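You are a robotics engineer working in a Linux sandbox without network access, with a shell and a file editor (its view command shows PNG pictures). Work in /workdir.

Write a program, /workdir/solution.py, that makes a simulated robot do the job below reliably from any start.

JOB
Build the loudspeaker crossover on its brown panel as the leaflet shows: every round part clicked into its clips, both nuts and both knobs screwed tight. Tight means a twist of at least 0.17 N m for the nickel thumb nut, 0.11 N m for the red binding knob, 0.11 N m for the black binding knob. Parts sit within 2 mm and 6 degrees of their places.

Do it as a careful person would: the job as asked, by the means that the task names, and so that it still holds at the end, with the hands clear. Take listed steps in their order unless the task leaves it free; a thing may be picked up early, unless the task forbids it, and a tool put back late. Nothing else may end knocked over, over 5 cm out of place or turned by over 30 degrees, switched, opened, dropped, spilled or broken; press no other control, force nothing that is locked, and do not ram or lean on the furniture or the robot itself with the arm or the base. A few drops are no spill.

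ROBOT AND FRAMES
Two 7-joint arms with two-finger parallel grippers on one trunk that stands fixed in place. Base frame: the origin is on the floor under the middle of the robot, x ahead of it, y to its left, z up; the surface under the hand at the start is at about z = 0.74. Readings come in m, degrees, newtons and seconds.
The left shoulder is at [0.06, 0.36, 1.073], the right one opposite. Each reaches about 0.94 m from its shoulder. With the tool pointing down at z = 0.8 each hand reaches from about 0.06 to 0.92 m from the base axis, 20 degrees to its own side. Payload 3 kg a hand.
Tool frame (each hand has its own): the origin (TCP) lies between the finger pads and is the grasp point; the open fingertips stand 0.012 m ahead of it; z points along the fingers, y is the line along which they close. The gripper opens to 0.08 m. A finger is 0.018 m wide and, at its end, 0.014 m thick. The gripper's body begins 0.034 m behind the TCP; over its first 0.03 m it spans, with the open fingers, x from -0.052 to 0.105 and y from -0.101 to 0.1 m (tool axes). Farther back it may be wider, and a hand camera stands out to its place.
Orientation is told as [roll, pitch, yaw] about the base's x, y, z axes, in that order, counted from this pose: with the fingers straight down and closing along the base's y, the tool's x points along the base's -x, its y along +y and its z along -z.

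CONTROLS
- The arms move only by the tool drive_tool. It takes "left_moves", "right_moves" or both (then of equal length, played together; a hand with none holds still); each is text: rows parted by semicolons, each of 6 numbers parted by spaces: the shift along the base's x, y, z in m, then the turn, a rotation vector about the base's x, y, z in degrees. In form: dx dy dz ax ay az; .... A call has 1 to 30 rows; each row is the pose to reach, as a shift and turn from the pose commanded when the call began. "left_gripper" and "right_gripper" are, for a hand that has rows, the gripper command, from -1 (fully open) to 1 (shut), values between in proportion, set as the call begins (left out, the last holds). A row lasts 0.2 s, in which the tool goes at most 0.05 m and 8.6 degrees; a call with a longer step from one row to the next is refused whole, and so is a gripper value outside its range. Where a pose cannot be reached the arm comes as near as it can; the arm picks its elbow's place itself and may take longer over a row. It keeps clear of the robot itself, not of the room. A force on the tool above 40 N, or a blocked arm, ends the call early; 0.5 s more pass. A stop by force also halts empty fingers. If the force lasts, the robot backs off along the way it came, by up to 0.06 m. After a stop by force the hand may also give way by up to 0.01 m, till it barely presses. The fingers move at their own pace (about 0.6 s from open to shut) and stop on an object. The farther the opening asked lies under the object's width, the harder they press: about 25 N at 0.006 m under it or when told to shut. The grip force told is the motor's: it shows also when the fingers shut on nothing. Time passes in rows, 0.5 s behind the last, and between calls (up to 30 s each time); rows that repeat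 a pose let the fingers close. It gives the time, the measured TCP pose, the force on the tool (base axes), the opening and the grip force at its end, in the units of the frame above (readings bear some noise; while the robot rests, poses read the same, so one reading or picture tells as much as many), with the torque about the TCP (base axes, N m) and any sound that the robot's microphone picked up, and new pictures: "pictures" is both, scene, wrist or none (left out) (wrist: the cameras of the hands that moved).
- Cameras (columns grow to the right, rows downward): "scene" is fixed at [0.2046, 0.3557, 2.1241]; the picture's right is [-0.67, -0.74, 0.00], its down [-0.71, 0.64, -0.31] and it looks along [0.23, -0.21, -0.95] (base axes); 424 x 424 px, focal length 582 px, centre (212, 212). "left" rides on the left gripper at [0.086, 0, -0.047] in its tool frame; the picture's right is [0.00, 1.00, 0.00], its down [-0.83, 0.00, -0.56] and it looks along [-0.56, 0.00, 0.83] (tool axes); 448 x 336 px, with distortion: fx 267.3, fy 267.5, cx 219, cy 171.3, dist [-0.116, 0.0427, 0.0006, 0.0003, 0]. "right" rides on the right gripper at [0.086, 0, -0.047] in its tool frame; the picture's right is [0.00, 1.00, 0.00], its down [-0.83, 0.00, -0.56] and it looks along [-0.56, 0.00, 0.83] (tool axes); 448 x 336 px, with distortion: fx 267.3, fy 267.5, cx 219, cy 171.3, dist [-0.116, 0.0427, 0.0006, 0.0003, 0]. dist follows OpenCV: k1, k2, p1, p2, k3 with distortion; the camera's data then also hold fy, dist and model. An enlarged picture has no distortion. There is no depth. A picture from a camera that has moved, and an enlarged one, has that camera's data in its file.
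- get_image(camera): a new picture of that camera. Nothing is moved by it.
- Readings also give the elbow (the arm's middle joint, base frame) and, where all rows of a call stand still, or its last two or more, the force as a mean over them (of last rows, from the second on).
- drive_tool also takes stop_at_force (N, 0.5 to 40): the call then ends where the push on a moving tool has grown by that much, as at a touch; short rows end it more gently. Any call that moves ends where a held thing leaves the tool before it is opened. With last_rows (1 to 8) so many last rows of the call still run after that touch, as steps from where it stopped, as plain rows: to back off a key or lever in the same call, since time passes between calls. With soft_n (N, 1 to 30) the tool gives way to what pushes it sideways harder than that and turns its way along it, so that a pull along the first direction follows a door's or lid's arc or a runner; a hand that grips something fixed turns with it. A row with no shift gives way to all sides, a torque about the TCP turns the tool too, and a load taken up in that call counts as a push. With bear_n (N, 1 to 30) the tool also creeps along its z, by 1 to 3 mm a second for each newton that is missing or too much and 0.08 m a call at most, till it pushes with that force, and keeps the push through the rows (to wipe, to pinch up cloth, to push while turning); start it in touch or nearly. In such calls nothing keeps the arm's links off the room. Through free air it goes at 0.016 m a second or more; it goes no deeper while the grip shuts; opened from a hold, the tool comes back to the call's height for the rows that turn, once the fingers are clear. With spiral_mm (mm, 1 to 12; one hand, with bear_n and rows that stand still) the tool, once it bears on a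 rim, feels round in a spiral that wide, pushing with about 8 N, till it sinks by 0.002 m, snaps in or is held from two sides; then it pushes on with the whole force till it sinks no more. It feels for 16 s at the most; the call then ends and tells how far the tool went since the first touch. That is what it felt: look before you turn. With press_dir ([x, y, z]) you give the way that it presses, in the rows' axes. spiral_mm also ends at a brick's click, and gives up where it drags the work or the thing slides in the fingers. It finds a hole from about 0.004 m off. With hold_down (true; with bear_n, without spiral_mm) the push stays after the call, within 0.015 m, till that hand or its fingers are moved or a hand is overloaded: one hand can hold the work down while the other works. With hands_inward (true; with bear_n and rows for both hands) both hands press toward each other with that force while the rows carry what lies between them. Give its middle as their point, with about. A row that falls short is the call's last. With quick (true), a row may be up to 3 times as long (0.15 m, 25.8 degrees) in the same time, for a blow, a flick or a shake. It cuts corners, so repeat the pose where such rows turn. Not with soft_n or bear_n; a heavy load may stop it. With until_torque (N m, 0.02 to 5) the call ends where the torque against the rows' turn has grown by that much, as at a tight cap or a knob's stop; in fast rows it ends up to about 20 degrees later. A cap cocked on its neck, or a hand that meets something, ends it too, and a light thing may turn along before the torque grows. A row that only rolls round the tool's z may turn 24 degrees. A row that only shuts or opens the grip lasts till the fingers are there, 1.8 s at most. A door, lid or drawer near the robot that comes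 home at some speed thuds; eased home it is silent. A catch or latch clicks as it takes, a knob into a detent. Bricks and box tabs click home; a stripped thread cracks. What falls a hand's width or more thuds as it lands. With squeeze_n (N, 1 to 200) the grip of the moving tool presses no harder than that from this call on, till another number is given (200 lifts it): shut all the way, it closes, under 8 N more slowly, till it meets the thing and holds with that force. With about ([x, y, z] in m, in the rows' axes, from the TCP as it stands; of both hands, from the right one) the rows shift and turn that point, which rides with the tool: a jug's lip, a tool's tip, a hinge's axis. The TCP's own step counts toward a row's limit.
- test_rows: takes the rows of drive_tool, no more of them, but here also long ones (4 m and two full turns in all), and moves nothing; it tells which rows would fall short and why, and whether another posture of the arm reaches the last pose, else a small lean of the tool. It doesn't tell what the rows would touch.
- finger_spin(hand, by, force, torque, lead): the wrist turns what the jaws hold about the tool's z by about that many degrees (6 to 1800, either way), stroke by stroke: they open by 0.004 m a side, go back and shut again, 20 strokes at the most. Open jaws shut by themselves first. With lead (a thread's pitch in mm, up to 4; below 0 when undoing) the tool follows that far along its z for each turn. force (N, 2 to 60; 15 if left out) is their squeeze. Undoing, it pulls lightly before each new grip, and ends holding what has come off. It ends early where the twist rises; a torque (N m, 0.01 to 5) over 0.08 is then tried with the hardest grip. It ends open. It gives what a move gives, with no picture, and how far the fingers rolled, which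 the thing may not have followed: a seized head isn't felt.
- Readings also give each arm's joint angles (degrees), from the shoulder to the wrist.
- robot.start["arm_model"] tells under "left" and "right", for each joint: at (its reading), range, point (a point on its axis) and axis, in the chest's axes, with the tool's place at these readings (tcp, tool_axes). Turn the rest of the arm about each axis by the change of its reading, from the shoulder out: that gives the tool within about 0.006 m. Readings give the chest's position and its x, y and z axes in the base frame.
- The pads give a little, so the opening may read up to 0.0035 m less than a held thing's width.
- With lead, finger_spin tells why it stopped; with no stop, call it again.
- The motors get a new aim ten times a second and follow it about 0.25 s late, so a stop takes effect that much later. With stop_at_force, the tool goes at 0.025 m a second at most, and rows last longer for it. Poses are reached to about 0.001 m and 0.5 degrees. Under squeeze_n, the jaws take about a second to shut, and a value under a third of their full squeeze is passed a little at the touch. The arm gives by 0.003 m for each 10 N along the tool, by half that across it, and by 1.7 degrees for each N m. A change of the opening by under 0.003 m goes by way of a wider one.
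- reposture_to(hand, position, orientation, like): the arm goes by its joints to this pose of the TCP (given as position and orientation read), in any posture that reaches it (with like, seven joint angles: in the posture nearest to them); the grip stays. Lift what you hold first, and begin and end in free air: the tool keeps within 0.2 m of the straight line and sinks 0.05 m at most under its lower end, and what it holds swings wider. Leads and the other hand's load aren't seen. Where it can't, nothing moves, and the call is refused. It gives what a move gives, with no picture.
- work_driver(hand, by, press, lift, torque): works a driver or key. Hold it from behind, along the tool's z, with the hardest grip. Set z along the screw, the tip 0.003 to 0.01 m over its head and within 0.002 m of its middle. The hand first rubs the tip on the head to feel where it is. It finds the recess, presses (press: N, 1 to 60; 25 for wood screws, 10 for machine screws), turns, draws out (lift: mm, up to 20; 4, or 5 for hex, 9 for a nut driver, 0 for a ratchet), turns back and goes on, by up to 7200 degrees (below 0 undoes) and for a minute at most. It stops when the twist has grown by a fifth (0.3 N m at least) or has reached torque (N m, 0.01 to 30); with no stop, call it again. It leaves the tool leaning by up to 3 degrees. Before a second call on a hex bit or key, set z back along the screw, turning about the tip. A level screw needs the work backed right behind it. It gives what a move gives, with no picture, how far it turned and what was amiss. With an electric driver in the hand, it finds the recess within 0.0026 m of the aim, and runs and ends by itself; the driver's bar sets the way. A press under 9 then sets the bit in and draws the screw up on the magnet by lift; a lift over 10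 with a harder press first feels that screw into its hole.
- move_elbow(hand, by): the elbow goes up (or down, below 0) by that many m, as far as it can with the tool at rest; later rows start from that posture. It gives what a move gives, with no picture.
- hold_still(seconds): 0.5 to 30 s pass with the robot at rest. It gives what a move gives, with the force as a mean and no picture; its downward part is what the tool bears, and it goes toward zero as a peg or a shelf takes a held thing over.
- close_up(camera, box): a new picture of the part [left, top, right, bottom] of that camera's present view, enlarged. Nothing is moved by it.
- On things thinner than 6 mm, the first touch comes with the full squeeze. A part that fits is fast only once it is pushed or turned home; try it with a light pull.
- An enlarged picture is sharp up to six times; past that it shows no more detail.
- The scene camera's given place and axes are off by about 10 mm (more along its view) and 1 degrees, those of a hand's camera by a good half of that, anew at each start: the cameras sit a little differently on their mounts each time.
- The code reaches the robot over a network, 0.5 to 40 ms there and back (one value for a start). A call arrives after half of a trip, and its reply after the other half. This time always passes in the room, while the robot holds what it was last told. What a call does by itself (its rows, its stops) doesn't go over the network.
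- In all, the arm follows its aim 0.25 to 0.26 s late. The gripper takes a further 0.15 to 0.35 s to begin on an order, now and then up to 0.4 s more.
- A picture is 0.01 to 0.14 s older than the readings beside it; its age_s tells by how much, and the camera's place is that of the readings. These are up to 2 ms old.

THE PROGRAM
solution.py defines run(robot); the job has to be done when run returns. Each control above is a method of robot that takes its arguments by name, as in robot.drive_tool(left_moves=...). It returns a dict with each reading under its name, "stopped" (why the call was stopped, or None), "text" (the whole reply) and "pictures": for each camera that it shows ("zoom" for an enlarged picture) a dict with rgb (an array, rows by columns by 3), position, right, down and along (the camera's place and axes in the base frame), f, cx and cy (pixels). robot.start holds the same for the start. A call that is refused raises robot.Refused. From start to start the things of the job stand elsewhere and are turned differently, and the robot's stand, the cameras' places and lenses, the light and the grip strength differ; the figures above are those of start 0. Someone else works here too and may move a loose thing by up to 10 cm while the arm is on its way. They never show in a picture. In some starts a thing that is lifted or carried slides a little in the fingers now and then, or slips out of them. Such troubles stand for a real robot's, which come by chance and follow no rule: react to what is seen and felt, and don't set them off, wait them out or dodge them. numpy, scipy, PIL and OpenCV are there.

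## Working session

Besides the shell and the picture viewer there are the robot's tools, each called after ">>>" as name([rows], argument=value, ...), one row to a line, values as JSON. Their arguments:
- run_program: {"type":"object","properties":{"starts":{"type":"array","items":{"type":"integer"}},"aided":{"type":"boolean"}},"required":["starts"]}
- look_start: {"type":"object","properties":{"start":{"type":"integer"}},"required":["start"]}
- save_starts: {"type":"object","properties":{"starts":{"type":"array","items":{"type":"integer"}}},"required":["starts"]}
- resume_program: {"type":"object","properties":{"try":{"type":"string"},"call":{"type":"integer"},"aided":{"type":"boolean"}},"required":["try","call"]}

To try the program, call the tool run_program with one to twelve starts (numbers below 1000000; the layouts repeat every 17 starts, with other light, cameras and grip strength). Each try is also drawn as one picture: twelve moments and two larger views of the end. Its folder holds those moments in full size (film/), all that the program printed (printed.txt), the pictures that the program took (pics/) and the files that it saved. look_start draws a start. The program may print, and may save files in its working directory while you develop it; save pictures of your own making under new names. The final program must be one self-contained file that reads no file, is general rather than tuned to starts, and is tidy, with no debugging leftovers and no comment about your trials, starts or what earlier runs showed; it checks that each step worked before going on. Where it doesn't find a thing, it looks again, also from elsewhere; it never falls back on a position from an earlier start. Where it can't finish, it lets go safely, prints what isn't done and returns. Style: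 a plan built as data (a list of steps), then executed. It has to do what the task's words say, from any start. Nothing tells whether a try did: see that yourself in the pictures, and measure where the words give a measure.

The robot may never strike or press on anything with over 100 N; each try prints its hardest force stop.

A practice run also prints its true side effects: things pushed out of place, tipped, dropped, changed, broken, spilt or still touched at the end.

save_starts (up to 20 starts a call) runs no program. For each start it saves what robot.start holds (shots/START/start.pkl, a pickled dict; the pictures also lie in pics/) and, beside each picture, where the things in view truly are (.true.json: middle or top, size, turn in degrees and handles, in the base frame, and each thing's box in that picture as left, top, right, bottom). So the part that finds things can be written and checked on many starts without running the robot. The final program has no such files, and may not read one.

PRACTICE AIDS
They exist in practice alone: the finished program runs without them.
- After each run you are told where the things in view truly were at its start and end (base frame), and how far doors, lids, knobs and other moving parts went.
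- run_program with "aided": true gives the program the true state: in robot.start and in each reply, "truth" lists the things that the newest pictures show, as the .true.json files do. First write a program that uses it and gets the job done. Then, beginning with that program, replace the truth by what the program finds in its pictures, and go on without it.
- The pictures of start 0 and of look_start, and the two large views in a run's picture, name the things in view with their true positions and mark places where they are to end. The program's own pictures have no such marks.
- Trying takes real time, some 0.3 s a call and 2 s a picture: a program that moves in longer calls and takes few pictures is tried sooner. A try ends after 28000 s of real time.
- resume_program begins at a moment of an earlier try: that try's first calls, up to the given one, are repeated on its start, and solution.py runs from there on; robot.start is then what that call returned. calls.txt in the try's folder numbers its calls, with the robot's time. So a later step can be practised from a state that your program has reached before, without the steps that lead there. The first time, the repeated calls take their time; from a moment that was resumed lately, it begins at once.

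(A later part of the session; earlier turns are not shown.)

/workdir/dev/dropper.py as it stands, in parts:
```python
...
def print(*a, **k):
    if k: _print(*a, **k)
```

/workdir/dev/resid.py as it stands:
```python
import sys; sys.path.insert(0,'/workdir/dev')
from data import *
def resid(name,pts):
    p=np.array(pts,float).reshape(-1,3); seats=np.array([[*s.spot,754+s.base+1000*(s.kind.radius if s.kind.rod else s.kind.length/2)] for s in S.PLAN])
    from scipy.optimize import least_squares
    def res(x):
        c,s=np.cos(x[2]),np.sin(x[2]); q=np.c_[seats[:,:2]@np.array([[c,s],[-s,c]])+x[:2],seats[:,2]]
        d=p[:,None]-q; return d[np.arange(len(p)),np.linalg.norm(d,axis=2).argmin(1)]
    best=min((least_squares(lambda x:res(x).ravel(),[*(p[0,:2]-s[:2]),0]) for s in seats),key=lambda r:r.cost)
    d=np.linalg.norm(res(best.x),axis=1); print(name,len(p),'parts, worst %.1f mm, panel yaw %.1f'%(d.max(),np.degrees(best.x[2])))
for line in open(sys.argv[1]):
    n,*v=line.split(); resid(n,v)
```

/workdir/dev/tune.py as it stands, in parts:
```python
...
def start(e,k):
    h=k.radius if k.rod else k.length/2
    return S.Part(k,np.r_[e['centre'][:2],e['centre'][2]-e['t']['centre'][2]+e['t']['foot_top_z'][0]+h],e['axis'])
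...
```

View /workdir/v/a.png

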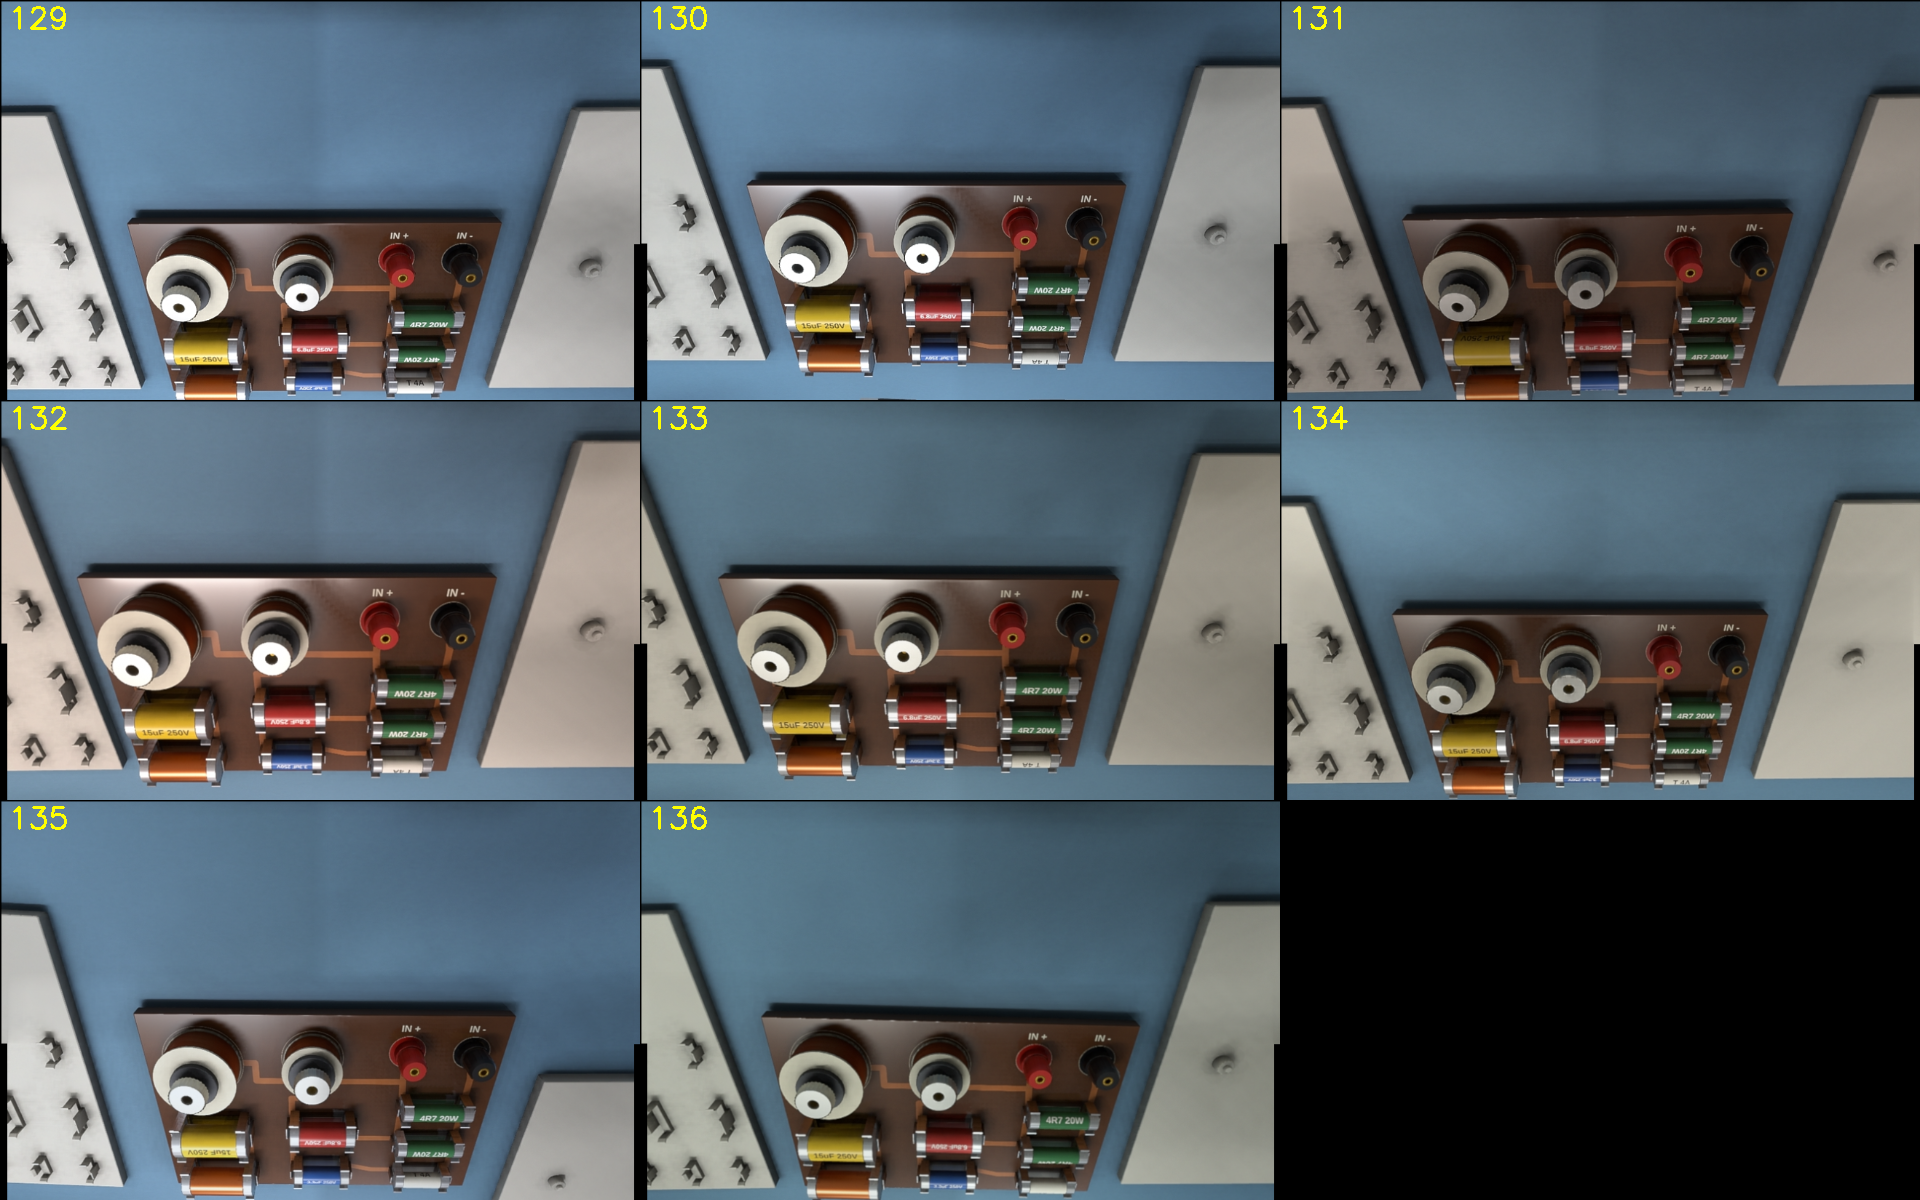

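```bash
cd /workdir && cat > /tmp/ends039.txt <<'EOF'
129 606 77 767 606 77 782 609 -3 764 609 -3 776 614 -70 758 614 -117 758 532 -96 766 501 -9 767 495 -96 766 545 76 772 549 -11 769 569 -97 766 498 76 771 606 78 792 609 -2 786 615 -70 771
130 656 178 767 655 177 782 660 97 764 659 97 776 665 29 758 665 -17 758 582 3 766 551 89 767 545 4 766 595 176 772 599 89 769 619 3 766 548 176 771 659 97 786 656 177 792 665 29 771
131 657 228 767 656 229 782 661 149 764 661 149 776 666 81 758 666 35 758 620 55 766 552 140 767 546 54 766 595 227 772 600 141 769 583 54 766 548 227 771 660 149 786 666 81 771 666 35 771
132 656 176 767 656 176 782 660 95 764 660 96 776 665 28 758 664 -18 758 619 2 767 551 88 767 545 2 766 595 174 772 599 88 769 582 2 766 548 175 771 660 96 786 656 176 792 665 28 771
133 656 177 767 656 177 782 660 97 764 666 29 758 665 -17 758 620 4 766 552 89 767 546 3 766 595 175 772 600 89 769 583 3 766 548 176 771 660 97 786 656 177 792 666 29 771 666 -17 771
134 606 126 767 607 127 782 610 46 764 610 46 776 615 -22 758 614 -68 758 569 -48 766 502 39 767 495 -46 766 546 124 772 550 38 769 532 -48 766 499 125 771 610 46 786 607 126 792 615 -22 771
135 605 76 767 605 76 782 608 -4 764 608 -4 776 613 -73 758 612 -118 758 530 -97 766 500 -11 767 493 -96 766 544 74 772 548 -11 769 567 -98 766 608 -4 786 605 76 792 613 -72 771 613 -118 771
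136 605 123 767 605 123 782 607 43 764 607 43 776 611 -25 758 609 -71 758 564 -50 766 499 38 767 490 -48 766 545 123 772 547 37 769 527 -49 766 498 125 771 606 123 792 607 43 786 611 -25 771
EOF
python3 dev/resid.py /tmp/ends039.txt; head -5 runs/039_start129/calls.txt; cut -d' ' -f2- runs/039_start129/calls.txt | awk '{print $1,$2,$3}' | head -3
```

```text
129 16 parts, worst 1.0 mm, panel yaw -0.4
130 16 parts, worst 0.9 mm, panel yaw -0.3
131 16 parts, worst 1.1 mm, panel yaw 0.0
132 16 parts, worst 1.0 mm, panel yaw -0.4
133 16 parts, worst 0.9 mm, panel yaw -0.1
134 16 parts, worst 1.2 mm, panel yaw -0.6
135 16 parts, worst 0.8 mm, panel yaw -0.7
136 16 parts, worst 0.8 mm, panel yaw -1.8
1 1.9 s drive_tool
2 3.4 s drive_tool
3 4.5 s hold_still
4 4.5 s get_image
5 7.1 s drive_tool
1.9 s drive_tool
3.4 s drive_tool
4.5 s hold_still
```

```bash
cd /workdir && cat runs/039_start129/printed.txt; awk '{print $4,$5,$6,$7,$8}' runs/039_start129/calls.txt | sort | uniq -c | sort -rn | head; grep -n -i "unclicked" -B30 -A40 solution.py | sed -n 1,170p
```

```text
Trying again: the fingers shut to 0 mm, not on the white speaker fuse.
The white speaker fuse is in its clips.
The green power resistor is in its clips.
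The green power resistor is in its clips.
The blue film capacitor is in its clips.
The red tweeter capacitor is in its clips.
A part has come unclicked; pressing on the iron-cored coil.
The iron-cored coil is in its clips.
The yellow film capacitor is in its clips.
The black post collar is down on its post.
The red post collar is down on its post.
The black binding knob is screwed tight.
The red binding knob is screwed tight.
The large air coil is down on its post.
Trying again: the right arm lost what it held.
The small air coil is down on its post.
The clamp disc is down on its post.
The clamp disc is down on its post.
The nickel thumb nut is screwed tight.
The nickel thumb nut is screwed tight.
The crossover is built.
    871 drive_tool    
    414 close_up    
    169 hold_still    
     15 get_image    
      4 reposture_to    
      4 move_elbow    
31-RINGS = [(46, 88, 29.45), (50, 8, 22.45), (56, -60, 12.9), (56, -106, 12.9)]
32-BARS = [(-15, 86, 13, 38, (200, 170, 30)), (-62, 86, 12, 40, (190, 115, 65)), (-10, 0, 10, 32, (170, 45, 50)),
33-        (-58, 0, 8, 28, (45, 80, 180)), (10, -86, 7, 34, (50, 110, 65)), (-27, -86, 7, 34, (50, 110, 65)),
34-        (-64, -86, 7, 28, (200, 200, 195))]
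35-
36-# The arms: their give (m for each N), the wrist's build and reach, and poses of the left one, mirrored for the right.
37-GIVE = np.array([0.15, 0.15, 0.3]) * MM
38-WRIST_RISE, WRIST_OFFSET, WRIST_REACH = 0.207, 0.088, 0.715
39-PARKED, READY = (0.33, 0.5, 1.02), (0.55, 0.2, 0.96)
40-PLAIN_POSTURE = [15, 10, 0, 130, 0, 40, 15]
41-
42-# Where the cameras look from: (mm aside, distance, lean) to calibrate, (ahead, outward, yaw) to survey and to search.
43-CALIBRATION_VIEWS = [(0, 0.25, (0, 0, 0)), (75, 0.19, (0, 0, 0)), (0, 0.23, (14, -12, 0)), (0, 0.23, (0, 0, 70)),
44-                     (0, 0.23, (0, 0, -70)), (0, 0.23, (-14, -12, 0)), (-75, 0.19, (0, 0, 0))]
45-SURVEY_VIEWS = [(-0.19, 0.10, 0), (-0.19, 0.32, 0), (0.06, 0.32, 0), (0.13, 0.29, 0), (0.06, 0.10, 0),
46-                (0.185, 0.10, 180), (0.185, 0.32, 180), (-0.05, 0.32, 180), (-0.05, 0.10, 180)]
47-SEARCH_VIEWS = [(-0.13, 0.07, 0), (-0.13, -0.07, 0), (0.12, 0.0, 180)]
48-SURVEY_Z = 0.96
49-IN_HAND_BOX = (110, 170, 330, 335)
50-
51-# Grades of a match with the pictures, forces in N, the threads in m, and the cost of a pose that must not be taken.
52-FAINT, LEAST, LIKELY, SURE = 0.35, 0.5, 0.62, 0.68
53-SQUEEZE, HARD_SQUEEZE, POST_FORCE, CLIP_FORCES = 30, 35, 6, (14, 28)
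54-PITCH, THREAD = 0.001, 0.0067
55-BARRED = 1000.0
56-ATTEMPTS = 20
57-
58-# The surveys for a missing part: the least match that is followed up, and whether refuted finds count again.
59-HUNTS = [(LEAST, False), (FAINT, False), (FAINT, False), (LEAST, True), (FAINT, False), (FAINT, False)]
60-
61:# What is heard when a part clicks in, comes unclicked or falls far.
62-SOUNDS = ('snap', 'pop', 'thud')
63-
64-
65-class Trouble(Exception):
66-    """A step did not work."""
67-
68-
69-# A fit can also fail outright, on pictures that show nothing of use.
70-MISHAPS = (Trouble, ArithmeticError, LookupError, ValueError, cv2.error)
71-
72-
73-# ---------------------------------------------------------------- geometry and pictures
74-
75-def unit(v):
76-    v = np.asarray(v, float)
77-    return v / max(np.linalg.norm(v), 1e-12)
78-
79-
80-def turn(axis, degrees):
81-    return Rotation.from_rotvec(unit(axis) * degrees, degrees=True).as_matrix()
82-
83-
84-def attitude(roll=0.0, pitch=0.0, yaw=0.0):
85-    return Rotation.from_euler('xyz', [roll, pitch, yaw], degrees=True).as_matrix() @ TOOL_DOWN
86-
87-
88-def leaning(pose):
89-    """The tool's axes in a pose [place, lean, yaw]: a yaw about the vertical, then a lean (a level rotation vector)."""
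90-    return Rotation.from_rotvec(pose[3:6], degrees=True).as_matrix() @ attitude(yaw=pose[6])
91-
92-
93-def lean_and_yaw(axes):
94-    along = axes[..., 2]
95-    angle = np.arccos(np.clip(-along[..., 2:], -1, 1))
96-    lean = np.cross(-UP, along) / np.sinc(angle / np.pi)
97-    level = Rotation.from_rotvec(-lean).as_matrix() @ axes
98-    return np.degrees(lean), np.degrees(np.arctan2(-level[..., 0, 1], level[..., 1, 1]))
99-
100-
101-def turn_between(axes, other):
--
1961-                return True
1962-        raise Trouble('the %s does not come tight' % step.kind.name)
1963-
1964-    def inspect(self, step, pose, felt):
1965-        """Looks whether the part that was just let go sits in its place; more strictly unless it was felt to."""
1966-        part = self.loose[-1]
1967-        found = self.look_at(step.seated(self.panel), pose)
1968-        if not self.track_panel():
1969-            self.find_panel()
1970-        seat = step.seated(self.panel)
1971-        off, slant = (found.centre - seat.centre) / MM, angle_between(found.axis, seat.axis)
1972-        slant = slant if step.kind.sided else min(slant, 180 - slant)
1973-        self.loose.remove(part)
1974-        level = np.all(np.array([off[2], slant]) < np.array(SITS[step.action]) / (1 if felt else 2.5))
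1975-        if found.match > LEAST and level and np.linalg.norm(off) < 4 or felt and FAINT < found.match < LIKELY:
1976-            return
1977-        self.loose.append(found if found.match > LEAST else part)
1978-        raise Trouble('the %s does not sit in its place' % step.kind.name)
1979-
1980-    def all_clicked(self, step):
1981-        """Whether a click was heard for the round part of this step, if it has one, and for each that popped out."""
1982-        return self.sounds.count('snap') >= self.sounds.count('pop') + step.kind.rod
1983-
1984-    def press_home(self, step):
1985-        """A round part can pop out of its catch and still lie in its place. While the sounds of this step tell of
1986-        one, presses on them with the shut fingertips, the last fitted first."""
1987-        arm, rods = self.arm, [other for other in reversed(self.done) if other.kind.rod]
1988-        for force, other in itertools.product(CLIP_FORCES, rods):
1989-            if self.all_clicked(step):
1990-                break
1991:            print('A part has come unclicked; pressing on the %s.' % other.kind.name)
1992-            pose = self.over(other, -other.kind.radius)
1993-            self.travel(pose.place + 0.012 * UP, pose.axes, 0.0)
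1994-            arm.tare()
1995-            arm.press(pose.place - 0.006 * UP, pose.axes, force)
1996-            arm.shift(0.04 * UP, pace=0.01)
1997-        if not self.all_clicked(step):
1998-            print('Not sure: one of the round parts may not be clicked in.')
1999-
2000-    def came_off(self, step):
2001-        """Looks closely whether a fitted part has left its place; if so, it is to be fitted again."""
2002-        seat = step.seated(self.panel)
2003-        found = self.look_at(seat, self.over(step))
2004-        gone = found.match < FAINT or found.match > LIKELY and np.linalg.norm(found.centre - seat.centre) > 0.008
2005-        if gone:
2006-            print('The %s has left its place.' % step.kind.name)
2007-            self.done.remove(step)
2008-            self.loose.append(found)
2009-        return gone
2010-
2011-    def review(self):
2012-        """Looks over the finished work, and closely at each uppermost part that does not show in its place."""
2013-        self.table.take(self.overlook(self.panel, SEARCH_VIEWS))
2014-        for step in [step for step in PLAN if step.action != 'slip']:
2015-            seat = step.seated(self.panel)
2016-            sights = self.table.sights_on(seat.centre)
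2017-            if not sights or refine(seat, sights, 1.0, 3, 0.5).match < LEAST:
2018-                self.came_off(step)
2019-
2020-    def recover(self, step):
2021-        """After a mishap: gets the hand empty and clear."""
2022-        arm = self.arm
2023-        if not self.held:
2024-            arm.shift(-0.02 * arm.axes[:, 2], pace=0.01)
2025-            return
2026-        caught = self.started(step) or arm.shift(0.02 * UP, pace=0.004, stop_at_force=6)['stopped']
2027-        arm.grip(0)
2028-        if arm.width < 0.003:
2029-            part, self.held = self.carried(), None
2030-            self.search_near(part.kind, part.centre * [1, 1, 0] + TABLE_Z * UP, step.way_in(self.panel))
2031-        elif caught:
```

View /workdir/runs/039_start129/film.png

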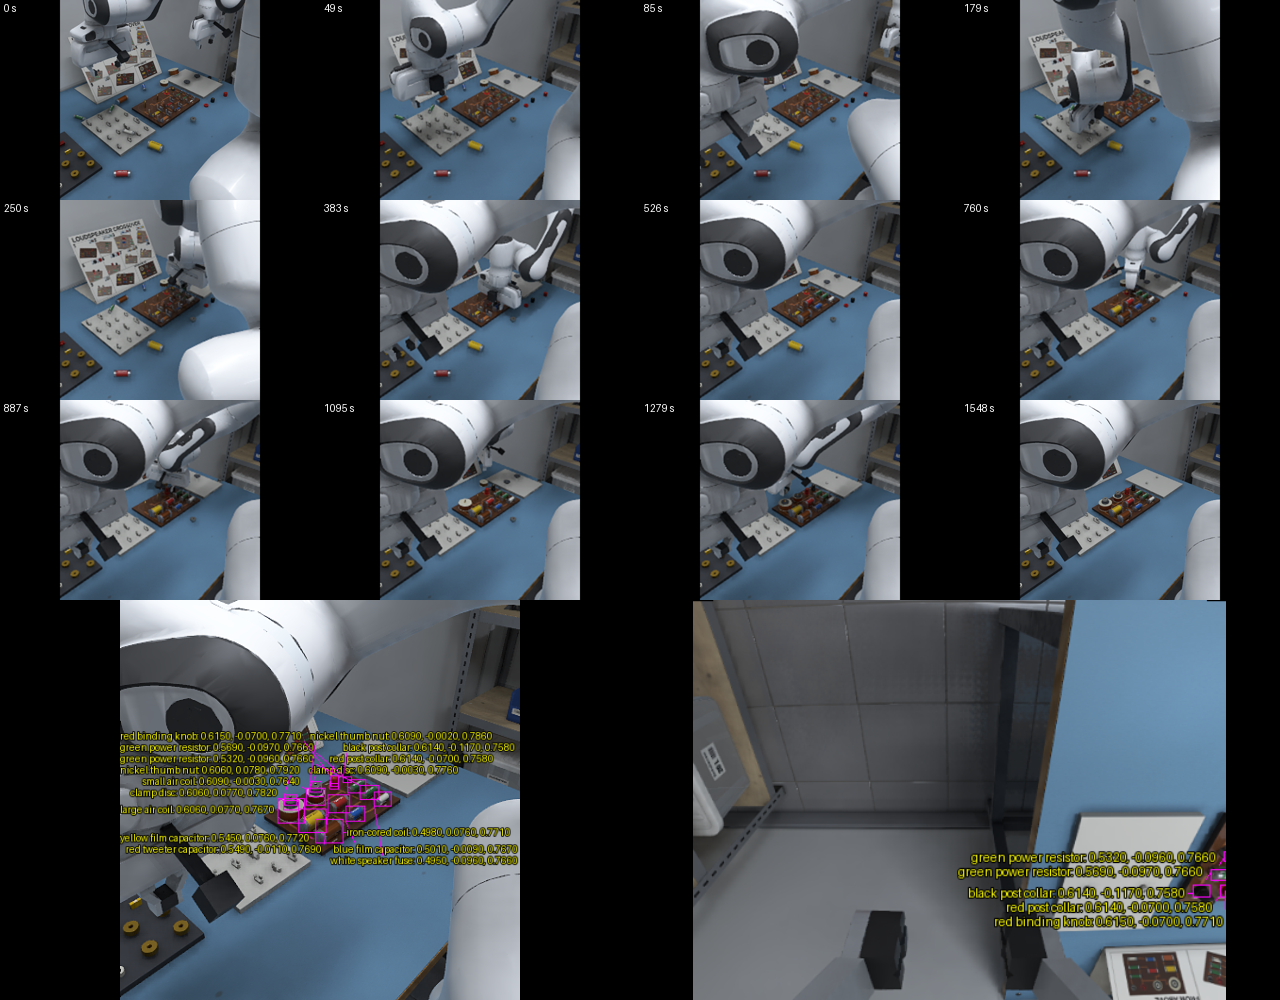

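```bash
cd /workdir && awk '$2>520 && $2<660 {printf "%s:%s:%s ", $1,$2,substr($4,1,2)}' runs/039_start129/calls.txt; echo; grep -n "def press" -A34 solution.py | sed -n 1,60p; grep -n "def clip" -A40 solution.py; grep -n "stopped" solution.py; ls dev
```

```text
588:520.2:dr 589:521.5:dr 590:522.8:dr 591:525.8:dr 592:528.0:re 593:530.0:dr 594:531.0:ho 595:531.0:cl 596:532.0:dr 597:533.0:ho 598:533.0:cl 599:534.4:dr 600:535.3:dr 601:536.8:dr 602:538.3:dr 603:539.8:dr 604:541.3:dr 605:542.4:dr 606:543.4:ho 607:543.4:cl 608:546.0:dr 609:547.1:dr 610:548.6:dr 611:551.5:dr 612:552.5:ho 613:552.6:cl 614:552.6:cl 615:552.6:cl 616:552.6:cl 617:553.0:cl 618:554.5:dr 619:555.5:ho 620:555.5:cl 621:556.4:dr 622:557.5:dr 623:558.8:dr 624:560.1:dr 625:561.4:dr 626:562.7:dr 627:564.2:dr 628:565.5:dr 629:566.8:dr 630:568.1:dr 631:569.4:dr 632:570.7:dr 633:572.0:dr 634:573.3:dr 635:574.6:dr 636:575.9:dr 637:577.2:dr 638:578.9:dr 639:580.0:dr 640:581.0:dr 641:582.0:ho 642:582.0:cl 643:584.6:dr 644:585.6:ho 645:585.7:cl 646:585.8:cl 647:585.8:cl 648:585.8:cl 649:585.8:cl 650:587.4:dr 651:589.5:dr 652:590.2:dr 653:591.2:ho 654:591.2:cl 655:592.2:dr 656:593.2:ho 657:593.2:cl 658:596.7:dr 659:597.6:dr 660:599.1:dr 661:600.4:dr 662:601.5:dr 663:602.5:ho 664:602.5:cl 665:603.5:dr 666:607.0:dr 667:608.0:ho 668:608.0:cl 669:608.0:cl 670:608.0:cl 671:608.0:cl 672:608.4:cl 673:609.6:dr 674:610.6:ho 675:610.6:cl 676:611.3:dr 677:612.0:dr 678:613.1:dr 679:614.4:dr 680:615.7:dr 681:617.0:dr 682:618.4:dr 683:619.7:dr 684:621.0:dr 685:622.3:dr 686:623.6:dr 687:624.9:dr 688:626.2:dr 689:627.5:dr 690:628.8:dr 691:630.1:dr 692:631.4:dr 693:632.5:dr 694:633.4:dr 695:634.3:dr 696:635.7:dr 697:637.6:dr 698:638.5:dr 699:639.5:ho 700:639.5:cl 701:640.5:dr 702:641.5:ho 703:641.5:cl 704:641.6:cl 705:641.6:cl 706:641.6:cl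 707:641.6:cl 708:643.1:dr 709:645.5:dr 710:646.5:ho 711:646.5:cl 712:647.4:dr 713:648.4:ho 714:648.4:cl 715:650.1:dr 716:651.0:dr 717:652.5:dr 718:653.2:dr 719:654.5:dr 720:655.6:dr 721:656.6:ho 722:656.6:cl 723:657.7:dr 
475:    def press(self, place, axes, limit):
476-        """Pushes down to a pose a little at a time, till it is there or pushes with the limit (N). It gives way to
477-        what pushes it aside."""
478-        line = place[:2]
479-        for _ in range(40):
480-            load, left = self.force - self.unloaded, self.place[2] - place[2]
481-            if left < 0.0004 or load[2] > limit:
482-                return
483-            by = np.zeros(6)
484-            if np.linalg.norm(load[:2]) > 2:
485-                by[:2] = GIVE[:2] * load[:2] + 0.0002 * unit(load[:2])
486-                line = self.place[:2] + 0.0003 * unit(load[:2])
487-            elif load[2] < 3:
488-                by = 0.8 * self.drift(np.r_[line, self.place[2]], axes)
489-            by[2] = -min(left, 0.003, (limit + 1.5 - load[2]) * GIVE[2])
490-            if self.drive([by / 2, by, by, by])['stopped']:
491-                raise Trouble('the %s arm was stopped while it pressed' % self.side)
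492-
493-    def ease(self):
494-        """Takes the load off the tool."""
495-        self.shift(GIVE * (self.force - self.unloaded), pace=0.003, rest=2)
496-
497-    def lift_off(self):
498-        """Takes the load off the tool and rises a little, so that the fingertips touch nothing as they open."""
499-        height = self.place[2] + 0.001
500-        self.ease()
501-        for _ in range(4):
502-            if self.place[2] < height:
503-                self.shift(0.0015 * UP, rest=1)
504-
505-    def tug(self):
506-        """Pulls up lightly; tells whether the held thing is fast."""
507-        self.ease()
508-        height = self.place[2]
509-        for _ in range(8):
--
1984:    def press_home(self, step):
1985-        """A round part can pop out of its catch and still lie in its place. While the sounds of this step tell of
1986-        one, presses on them with the shut fingertips, the last fitted first."""
1987-        arm, rods = self.arm, [other for other in reversed(self.done) if other.kind.rod]
1988-        for force, other in itertools.product(CLIP_FORCES, rods):
1989-            if self.all_clicked(step):
1990-                break
1991-            print('A part has come unclicked; pressing on the %s.' % other.kind.name)
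1992-            pose = self.over(other, -other.kind.radius)
1993-            self.travel(pose.place + 0.012 * UP, pose.axes, 0.0)
1994-            arm.tare()
1995-            arm.press(pose.place - 0.006 * UP, pose.axes, force)
1996-            arm.shift(0.04 * UP, pace=0.01)
1997-        if not self.all_clicked(step):
1998-            print('Not sure: one of the round parts may not be clicked in.')
1999-
2000-    def came_off(self, step):
2001-        """Looks closely whether a fitted part has left its place; if so, it is to be fitted again."""
2002-        seat = step.seated(self.panel)
2003-        found = self.look_at(seat, self.over(step))
2004-        gone = found.match < FAINT or found.match > LIKELY and np.linalg.norm(found.centre - seat.centre) > 0.008
2005-        if gone:
2006-            print('The %s has left its place.' % step.kind.name)
2007-            self.done.remove(step)
1893:    def clip(self, _, pose):
1894-        """Presses a round part into its clips. Tells whether it was heard to click in."""
1895-        arm = self.arm
1896-        for force in CLIP_FORCES:
1897-            arm.press(pose.place - 0.006 * UP, pose.axes, force)
1898-            if self.sounds[-1:] == ['snap']:
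1899-                break
1900-        arm.ease()
1901-        return self.sounds[-1:] == ['snap']
1902-
1903-    def slip(self, step, pose):
1904-        """Lowers a part down its post till it rests. Tells whether it was felt to go all the way."""
1905-        arm = self.arm
1906-        arm.press(pose.place - 0.002 * UP, pose.axes, POST_FORCE)
1907-        short = arm.place[2] - pose.place[2]
1908-        arm.lift_off()
1909-        if short > step.entry() - 0.002:
1910-            raise Trouble('the %s missed its post' % step.kind.name)
1911-        return self.holds() and short < 0.003
1912-
1913-    def catch_thread(self, step, pose):
1914-        """Presses a nut or knob on its post and turns it, till a light pull finds it fast."""
1915-        arm = self.arm
1916-        for _ in range(3):
1917-            arm.press(pose.place + (THREAD - 0.003) * UP, pose.axes, POST_FORCE - 1)
1918-            if arm.place[2] - pose.place[2] > step.entry() - 0.0005:
1919-                break
1920-            stroke = arm.roll_left(-1)
1921-            turned = arm.roll(-stroke, PITCH * stroke / 360, until_torque=0.1)
1922-            if arm.tug():
1923-                return
1924-            arm.roll(-turned)
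1925-        arm.shift(0.01 * UP, pace=0.003, stop_at_force=3)
1926-        raise Trouble('the %s does not catch its thread' % step.kind.name)
1927-
1928-    def new_grip(self, step, squeeze):
1929-        """Lets go of a nut or knob on its post, winds the wrist back and takes hold again. Returns the free stroke."""
1930-        arm, kind, seat = self.arm, step.kind, step.seated(self.panel)
1931-        arm.grip(2 * kind.radius + 0.008)
1932-        arm.roll(arm.roll_left(1))
1933-        place = seat.waist() + (FINGERTIP - kind.bite + PITCH) * UP
433:            stop = self.drive(rows, **options)['stopped']
435:                why = 'lost what it held' if 'left the tool' in stop else 'was stopped on its way'
466:            if reply['stopped'] or (unloaded - self.force) @ way > force:
490:            if self.drive([by / 2, by, by, by])['stopped']:
491:                raise Trouble('the %s arm was stopped while it pressed' % self.side)
1831:        if arm.reply['stopped'] and self.holds():
1949:            if arm.reply['stopped']:
1960:            if arm.reply['stopped'] and self.tighten(step):
2026:        caught = self.started(step) or arm.shift(0.02 * UP, pace=0.004, stop_at_force=6)['stopped']
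allpts.npy
ba.py
base.py
build.sh
cal3.npy
d_posts.py
d_rods.py
data.py
dropper.py
drops.py
edit.py
ends.py
fitpanel.py
geo.py
ks.py
lint.py
looks.py
mkset.py
mon.sh
mv.py
p1.py
p3.py
post.py
pp.py
pr.py
raw.py
resid.py
rods.py
sheet.py
show.py
spy.py
sub.py
sv.py
sv2.py
sv3.py
sv4.py
t1.py
t10.py
t11.py
t12.py
t13.py
t14.py
t15.py
t16.py
t17.py
t18.py
t19.py
t2.py
t20.py
t21.py
t22.py
t23.py
t24.py
t25.py
t26.py
t27.py
t28.py
t29.py
t3.py
t30.py
t31.py
t32.py
t33.py
t34.py
t4.py
t40.py
t41.py
t42.py
t43.py
t5.py
t6.py
t7.py
t8.py
t9.py
tsurvey.py
tsurvey2.py
tune.py
tw.py
util.py
x1.py
x2.py
x3.py
x4.py
x5.py
x6.py
x7.py
x8.py
x9.py
```

```bash
cd /workdir && cp solution.py /tmp/solution_final.py && md5sum /tmp/solution_final.py && cat > solution.py <<'EOF'
def run(robot):
    print(robot.start.get('stopped'))
    print(robot.start['text'][:900])
EOF
sed -n 1815,1892p /tmp/solution_final.py
```

```text
67c36c33c3be254e182b64d49757a4be  /tmp/solution_final.py
            raise Trouble('the fingers met something beside the %s' % step.kind.name)
        if met:
            arm.shift(-0.0007 * along)
        arm.grip(0, squeeze_n=SQUEEZE)
        self.loose.remove(part)
        self.held = squared(part.into(arm.place, arm.axes))
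        if not self.holds():
            width = arm.width
            self.let_go(grasp.opening)
            raise Trouble('the fingers shut to %.0f mm, not on the %s' % (width / MM, step.kind.name))
        self.phantoms = [ghost for ghost in self.phantoms if not overlap(ghost, part)]

    def lift(self):
        """Raises the part that was just taken, and sees how it is held."""
        arm, force = self.arm, 4 if self.on_post(self.carried()) else 10
        arm.shift(0.012 * unit(UP - arm.axes[:, 2]), pace=0.004, stop_at_force=force)
        if arm.reply['stopped'] and self.holds():
            raise Trouble('the %s is caught on something' % self.let_go().kind.name)
        self.check_hold()

    def let_go(self, opening=0):
        """Opens the fingers a little and draws them back; the part is loose again."""
        arm, part = self.arm, self.carried()
        arm.grip(max(arm.width + 0.0075, opening))
        self.held = None
        self.loose.append(part)
        arm.shift(-0.035 * arm.axes[:, 2], pace=0.012)
        return part

    def set_down(self):
        """Puts the held part on the free table, as nearly in its right attitude as the hand can."""
        arm = self.arm
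        rest = best_rest(self.room(), self.arms, arm, self.held, self.panel)
        self.carry(rest.place + (0.014 if self.holds() else 0.03) * UP, rest.axes)
        if self.holds():
            self.check_hold()
        part = self.carried()
        drop = part.centre[2] - reach_down(part.kind, part.axis) - TABLE_Z
        arm.creep(arm.place - (drop + 0.002) * UP, rest.axes, -UP, 0.008, 0.0012, 2.5)
        part = self.let_go()
        self.loose[-1] = at_rest(part, 45)
        self.tried = []

    def held_well(self, step):
        """Whether the part lies in the fingers so that it can be fitted."""
        kind, (aside, _, _), axis = self.held.kind, self.held.centre, self.held.axis
        square = abs(skew(kind, axis)) < SQUARE[step.action] and abs(axis[1]) < 0.7
        return square and abs(aside) < (0.007 if kind.rod else 0.003)

    def started(self, step):
        """Whether the held part is already some way into its clips or on its post."""
        part, seat = self.carried(), step.seated(self.panel)
        off = part.centre - seat.centre
        return np.linalg.norm(off[:2]) < 0.003 and off[2] < step.entry() - 0.002 and abs(part.axis @ seat.axis) > 0.98

    def line_up(self, step):
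        """Lifts the held part and brings it just over its clips or its post. Returns the pose at its seat, or None."""
        arm = self.arm
        self.lift()
        for first in (True, False):
            pose = best_seat(self.room(), arm, self.held, step.seated(self.panel))
            if pose.cost > 25 or not self.held_well(step):
                return None
            self.carry(pose.place + (step.entry() + 0.03) * UP, pose.axes, step.aside)
            if self.track_panel() or not first:
                break
            self.find_panel()
        if step.twist:
            arm.roll(arm.roll_left(1) - 10)
        for height in (0.005, 0.003):
            self.check_hold()
            if not self.held_well(step):
                return None
            pose = next_seat(arm, self.held, step.seated(self.panel))
            arm.settle(pose.place + (step.entry() + height) * UP, pose.axes, 0.0005 if height < 0.004 else 0.002)
        arm.tare()
        return pose
```

>>> resume_program(try="039_start129", call=697)

```text
start 129: the program ran to its end; ended at 638 s after 0 calls; force stops 1, the hardest at 40 N; side effects: none; picture: runs/040_start129/film.png
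truly, at the start (base frame, m): large air coil middle [0.725, -0.25, 0.762], turned 110.0 degrees; clamp disc middle [0.607, -0.213, 0.762], turned -90.0 degrees; small air coil middle [0.692, -0.137, 0.75], turned 37.0 degrees; clamp disc middle [0.607, -0.301, 0.762], turned -90.0 degrees; red post collar middle [0.435, -0.131, 0.744], turned 152.0 degrees; black post collar middle [0.568, -0.363, 0.744], turned 166.0 degrees; green power resistor middle [0.75, 0.305, 0.747], turned -160.0 degrees; blue film capacitor middle [0.736, -0.039, 0.748], turned -34.0 degrees; white speaker fuse middle [0.534, 0.232, 0.759], turned -156.0 degrees; yellow film capacitor middle [0.418, 0.21, 0.753], turned -165.0 degrees; red tweeter capacitor middle [0.412, 0.362, 0.75], turned 45.0 degrees; green power resistor middle [0.694, 0.189, 0.759], turned -55.0 degrees; iron-cored coil middle [0.725, 0.108, 0.752], turned -88.0 degrees; nickel thumb nut middle [0.414, -0.004, 0.747], turned -79.0 degrees; nickel thumb nut middle [0.504, -0.356, 0.747], turned -91.0 degrees; red binding knob middle [0.418, -0.267, 0.749], turned -14.0 degrees
truly, at the end (base frame, m): large air coil middle [0.725, -0.25, 0.762], turned 110.0 degrees; clamp disc middle [0.607, -0.213, 0.762], turned -90.0 degrees; small air coil middle [0.692, -0.137, 0.75], turned 37.0 degrees; clamp disc middle [0.607, -0.301, 0.762], turned -90.0 degrees; red post collar middle [0.435, -0.131, 0.744], turned 152.0 degrees; black post collar middle [0.616, -0.116, 0.758], turned 81.0 degrees; green power resistor middle [0.534, -0.097, 0.766], turned 90.0 degrees; blue film capacitor middle [0.503, -0.01, 0.767], turned 90.0 degrees; white speaker fuse middle [0.497, -0.097, 0.766], turned -90.0 degrees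; yellow film capacitor middle [0.545, 0.076, 0.772], turned -90.0 degrees; red tweeter capacitor middle [0.551, -0.011, 0.769], turned -90.0 degrees; green power resistor middle [0.571, -0.096, 0.766], turned -90.0 degrees; iron-cored coil middle [0.498, 0.076, 0.771], turned -90.0 degrees; nickel thumb nut middle [0.414, -0.004, 0.747], turned -79.0 degrees; nickel thumb nut middle [0.504, -0.356, 0.747], turned -91.0 degrees; red binding knob middle [0.418, -0.267, 0.749], turned -14.0 degrees
None
time_s: 637.6
left_position: [0.329, 0.5015, 1.021]
left_orientation: [0.3, 0.0, -0.3]
left_wrist_force: [0.8, -0.4, -0.4]
left_torque: [0.02, 0.0, 0.0]
left_grip_width: 0.0
left_finger_force: 4.1
left_joint angles: [-27.3, -42.8, -0.4, 164.7, -0.6, 57.9, -27.6]
left_elbow: [-0.0754, 0.2918, 1.359]
right_position: [0.6185, -0.1157, 0.8049]
right_orientation: [0.2, 2.9, 14.8]
right_wrist_force: [0.9, -0.2, -0.1]
right_torque: [0.01, -0.01, 0.04]
right_grip_width: 0.0256
right_finger_force: 0.0
right_joint angles: [16.5, 34.8, 7.1, 111.0, -5.8, 37.4, 12.4]
right_elbow: [0.2938, -0.279, 1.2877]
right joints allow a turn about the tool's z of: [140.0, -250.0]
chest position: [0.0001, -0.0, 1.0732]
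chest axes: [[1.0, 0.0, 0.0], [0.0, 1.0, 0.0], [0.0, 0.0, 1.0]]
stops so far: 1, the hardest at 40 N
```

```bash
cd /workdir && awk '$2>395 && $2<522 {printf "%s:%s:%s ", $1,$2,substr($4,1,2)}' runs/039_start129/calls.txt; echo; grep -n "def fit" -A45 /tmp/solution_final.py | tail -70; grep -n "def grip" -A16 /tmp/solution_final.py
```

```text
461:395.8:dr 462:396.9:ho 463:396.9:cl 464:396.9:cl 465:397.0:cl 466:397.0:cl 467:397.0:cl 468:398.8:dr 469:401.1:dr 470:403.9:re 471:406.1:dr 472:407.1:ho 473:407.1:cl 474:408.1:dr 475:409.1:ho 476:409.1:cl 477:410.6:dr 478:411.5:dr 479:413.0:dr 480:414.5:dr 481:415.6:dr 482:416.9:dr 483:418.2:dr 484:419.2:ho 485:419.2:cl 486:420.0:dr 487:421.8:dr 488:422.7:dr 489:425.5:dr 490:428.4:dr 491:429.4:ho 492:429.4:cl 493:429.4:cl 494:429.5:cl 495:429.5:cl 496:429.9:cl 497:431.1:dr 498:432.1:ho 499:432.1:cl 500:432.9:dr 501:434.0:dr 502:435.3:dr 503:436.6:dr 504:437.9:dr 505:439.2:dr 506:440.5:dr 507:441.8:dr 508:443.1:dr 509:444.4:dr 510:445.7:dr 511:447.0:dr 512:448.3:dr 513:449.9:dr 514:451.0:dr 515:451.9:dr 516:452.9:ho 517:452.9:cl 518:455.6:dr 519:456.6:ho 520:456.6:cl 521:456.7:cl 522:456.7:cl 523:456.7:cl 524:456.7:cl 525:458.5:dr 526:460.0:dr 527:460.7:dr 528:461.7:ho 529:461.7:cl 530:462.7:dr 531:463.7:ho 532:463.7:cl 533:465.3:dr 534:466.4:dr 535:467.9:dr 536:469.4:dr 537:470.3:dr 538:471.6:dr 539:472.7:dr 540:473.7:ho 541:473.7:cl 542:474.5:dr 543:477.4:dr 544:478.4:dr 545:480.1:dr 546:483.0:dr 547:484.0:ho 548:484.0:cl 549:484.0:cl 550:484.0:cl 551:484.1:cl 552:484.4:cl 553:485.6:dr 554:486.6:ho 555:486.6:cl 556:487.4:dr 557:488.5:dr 558:489.8:dr 559:491.1:dr 560:492.4:dr 561:493.7:dr 562:495.0:dr 563:496.3:dr 564:497.6:dr 565:498.9:dr 566:500.2:dr 567:501.6:dr 568:502.9:dr 569:504.2:dr 570:505.3:dr 571:506.8:dr 572:507.8:ho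 573:507.8:cl 574:508.7:dr 575:509.7:ho 576:509.7:cl 577:509.8:cl 578:509.8:cl 579:509.8:cl 580:509.9:cl 581:511.3:dr 582:512.4:dr 583:513.7:dr 584:515.0:dr 585:516.3:dr 586:517.6:dr 587:518.9:dr 588:520.2:dr 589:521.5:dr 
1336-    [(x, y, z) for x in (-24, 24) for y in np.linspace(-101, 101, 9) for z in (-62, -95)] +
1337-    [revolved(r, z, t) for r, z in ((50, -75), (60, -150), (60, -220)) for t in np.arange(12) * np.pi / 6])
1338-FINGERTIP = 0.0125
1339-TILTS = np.arange(-35, 56, 5.0)
1340-
1341-
1342-def fingers(openings):
1343-    one = FINGER + np.multiply.outer(openings, LEFT / 2)[..., None, :]
1344-    return np.concatenate([one, one * [1, -1, 1]], -2)
1345-
1346-
1347-class Room:
1348-    """How high things stand on the table: known things as they are (exact), spread to the sides by a little (tight) and
1349-    by more (loose), things that may be there (doubtful), and all of them together (highest)."""
1350-
1351-    def __init__(self, table, heights):
1352-        self.cells = table.cells
1353-        self.exact, self.tight, self.loose = (cv2.dilate(np.float32(heights), disc(radius)) for radius in (0, 1, 3))
1354-        self.doubtful = np.float32(table.doubt * (TABLE_Z + UNKNOWN_HEIGHT))
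1355-        sides = cv2.dilate(np.float32(table.slope), disc(9)) - 9 * table.STEP * LEAFLET_SLOPE
1356-        self.highest = np.max([self.loose, cv2.dilate(self.doubtful, disc(3)), sides], 0)
1357-
1358-    def sunk(self, heights, places, axes, points):
--
1534:    def fitted(self):
1535-        return [step.seated(self.panel) for step in self.done]
1536-
1537-    def room(self, without=None):
1538-        parts = [part for part in self.loose + self.fitted() if part is not without]
1539-        return Room(self.table, self.table.with_parts(self.table.with_panel(self.panel), parts))
1540-
1541-    def carried(self):
1542-        return self.held.out_of(self.arm.place, self.arm.axes)
1543-
1544-    def on_post(self, part):
1545-        spot = base_to_panel(self.panel, part.centre)[:2]
1546-        return any(np.linalg.norm(spot - post) < 3 for post in POST_HEIGHTS)
1547-
1548-    def holds(self):
1549-        """Whether the fingers stand as far apart as the held part is wide."""
1550-        kind, end_on = self.held.kind, abs(self.held.axis[1]) > 0.7
1551-        least, most = (kind.length, math.hypot(kind.length, 2 * kind.radius)) if end_on else (2 * kind.radius,) * 2
1552-        return least - 0.0045 < self.arm.width < most + 0.002
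1553-
1554-    # ------------------------------------------------------------ getting about
1555-
1556-    def cross(self, place, axes, opening=None, land=True):
1557-        """Takes the working hand to a pose: straight if the way is free, else over what is in the way, and then down
1558-        if it is to land. Where it comes down near things, it goes slowly and stops at a touch."""
1559-        arm, top, guard = self.arm, -np.inf, {}
1560-        far = np.linalg.norm(np.r_[place - arm.place, turn_between(arm.axes, axes) * MM]) > 0.08
1561-        brisk = far and self.held is None
1562-        if self.table:
1563-            room, poses = self.room(), arm.way(place, axes, 0.004, 3)
1564-            points = np.vstack([BODY, fingers(arm.width), fingers(opening or arm.width)] +
1565-                               ([surface(self.held, 4.0)] if self.held else []))
1566-            lack = room.sunk(room.highest, poses[:, :3], np.array([leaning(pose) for pose in poses]), points).max(1)
1567-            guard = {'stop_at_force': 8} if lack[-1] > -0.025 else {}
1568-            lack += 0.025 if brisk else 0.015 if far else 0.008
1569-            top = (poses[:, 2] + lack).max() if lack.max() > 0 else top
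1570-        if top > arm.place[2]:
1571-            arm.move(np.r_[arm.place[:2], top])
1572-        arm.move(np.r_[place[:2], max(top, place[2])], axes, brisk, opening=opening, **({} if far else guard))
1573-        if land and top > place[2]:
1574-            arm.move(place, axes, **guard)
1575-
1576-    def travel(self, place, axes, opening=None):
1577-        """As cross, and sees to it that the arm comes down to its work with its elbow up and its shoulder unwound."""
1578-        arm, low = self.arm, place[2] < SURVEY_Z - 0.05
1579-        for _ in range(2):
529:    def grip(self, opening, **options):
530-        self.drive([np.zeros(6)], opening, **options)
531-
532-    def roll(self, degrees, sink=0.0, pace=22, **options):
533-        """Turns the tool about the vertical, sinking as it goes. Returns the turn that it made."""
534-        before, count = self.joints[6], math.ceil(abs(degrees) / pace)
535-        self.drive([np.array([0, 0, -sink, 0, 0, degrees]) * (i + 1) / count for i in range(count)], **options)
536-        return self.outward * (self.joints[6] - before)
537-
538-    def roll_left(self, sense):
539-        """How far the wrist can still turn the tool anticlockwise (sense 1) or clockwise (-1), seen from above."""
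540-        return 150 - sense * self.outward * (self.joints[6] + 45)
541-
542-    def camera_at(self, place, axes):
543-        """The hand's camera, without a picture, as it stands at that pose of the tool."""
544-        right, down, along = (axes @ self.lens_axes).T
545-        return View(dict(self.lens, position=place + axes @ self.lens_place, right=right, down=down, along=along),
--
1411:def grips(part):
1412-    """Ways to take a part: the tool's axes, the part's width between the pads, a shift along the tool's x, and how far
1413-    before the middle of the part's waist the pads find their first hold."""
1414-    kind, ways = part.kind, []
1415-    level = unit(np.cross(part.axis, UP) + 1e-6 * LEFT)
1416-    across = range(-16, 17, 4) if kind.rod else (-7, -4, -2, 0, 2, 4, 7)
1417-    lines = [(turn(part.axis, angle) @ level, 2 * kind.radius, across) for angle in range(0, 360, 10)]
1418-    for sign, angle in itertools.product((-1, 1), np.radians([0, -10, 10, -20, 20, -30, 30]) if kind.rod else []):
1419-        cos, sin = math.cos(angle), math.sin(angle)
1420-        corner = abs(kind.length / 2 * abs(sin) - kind.radius * cos) / MM if angle else -3
1421-        lines.append((sign * (cos * part.axis + sin * level), kind.length * cos + 2 * kind.radius * abs(sin),
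1422-                      [shift for shift in (-10, -7, -4, -2, 0, 2, 4, 7, 10) if abs(shift) + corner < 7.5]))
1423-    for line, width, shifts in lines:
1424-        if abs(line[2]) < 0.6:
1425-            down = unit(line[2] * line - UP)
1426-            upright = np.c_[np.cross(line, down), line, down]
1427-            for tilt in [np.clip(-skew(kind, upright.T @ part.axis), TILTS[0], TILTS[-1]), *TILTS[1::2]]:
```

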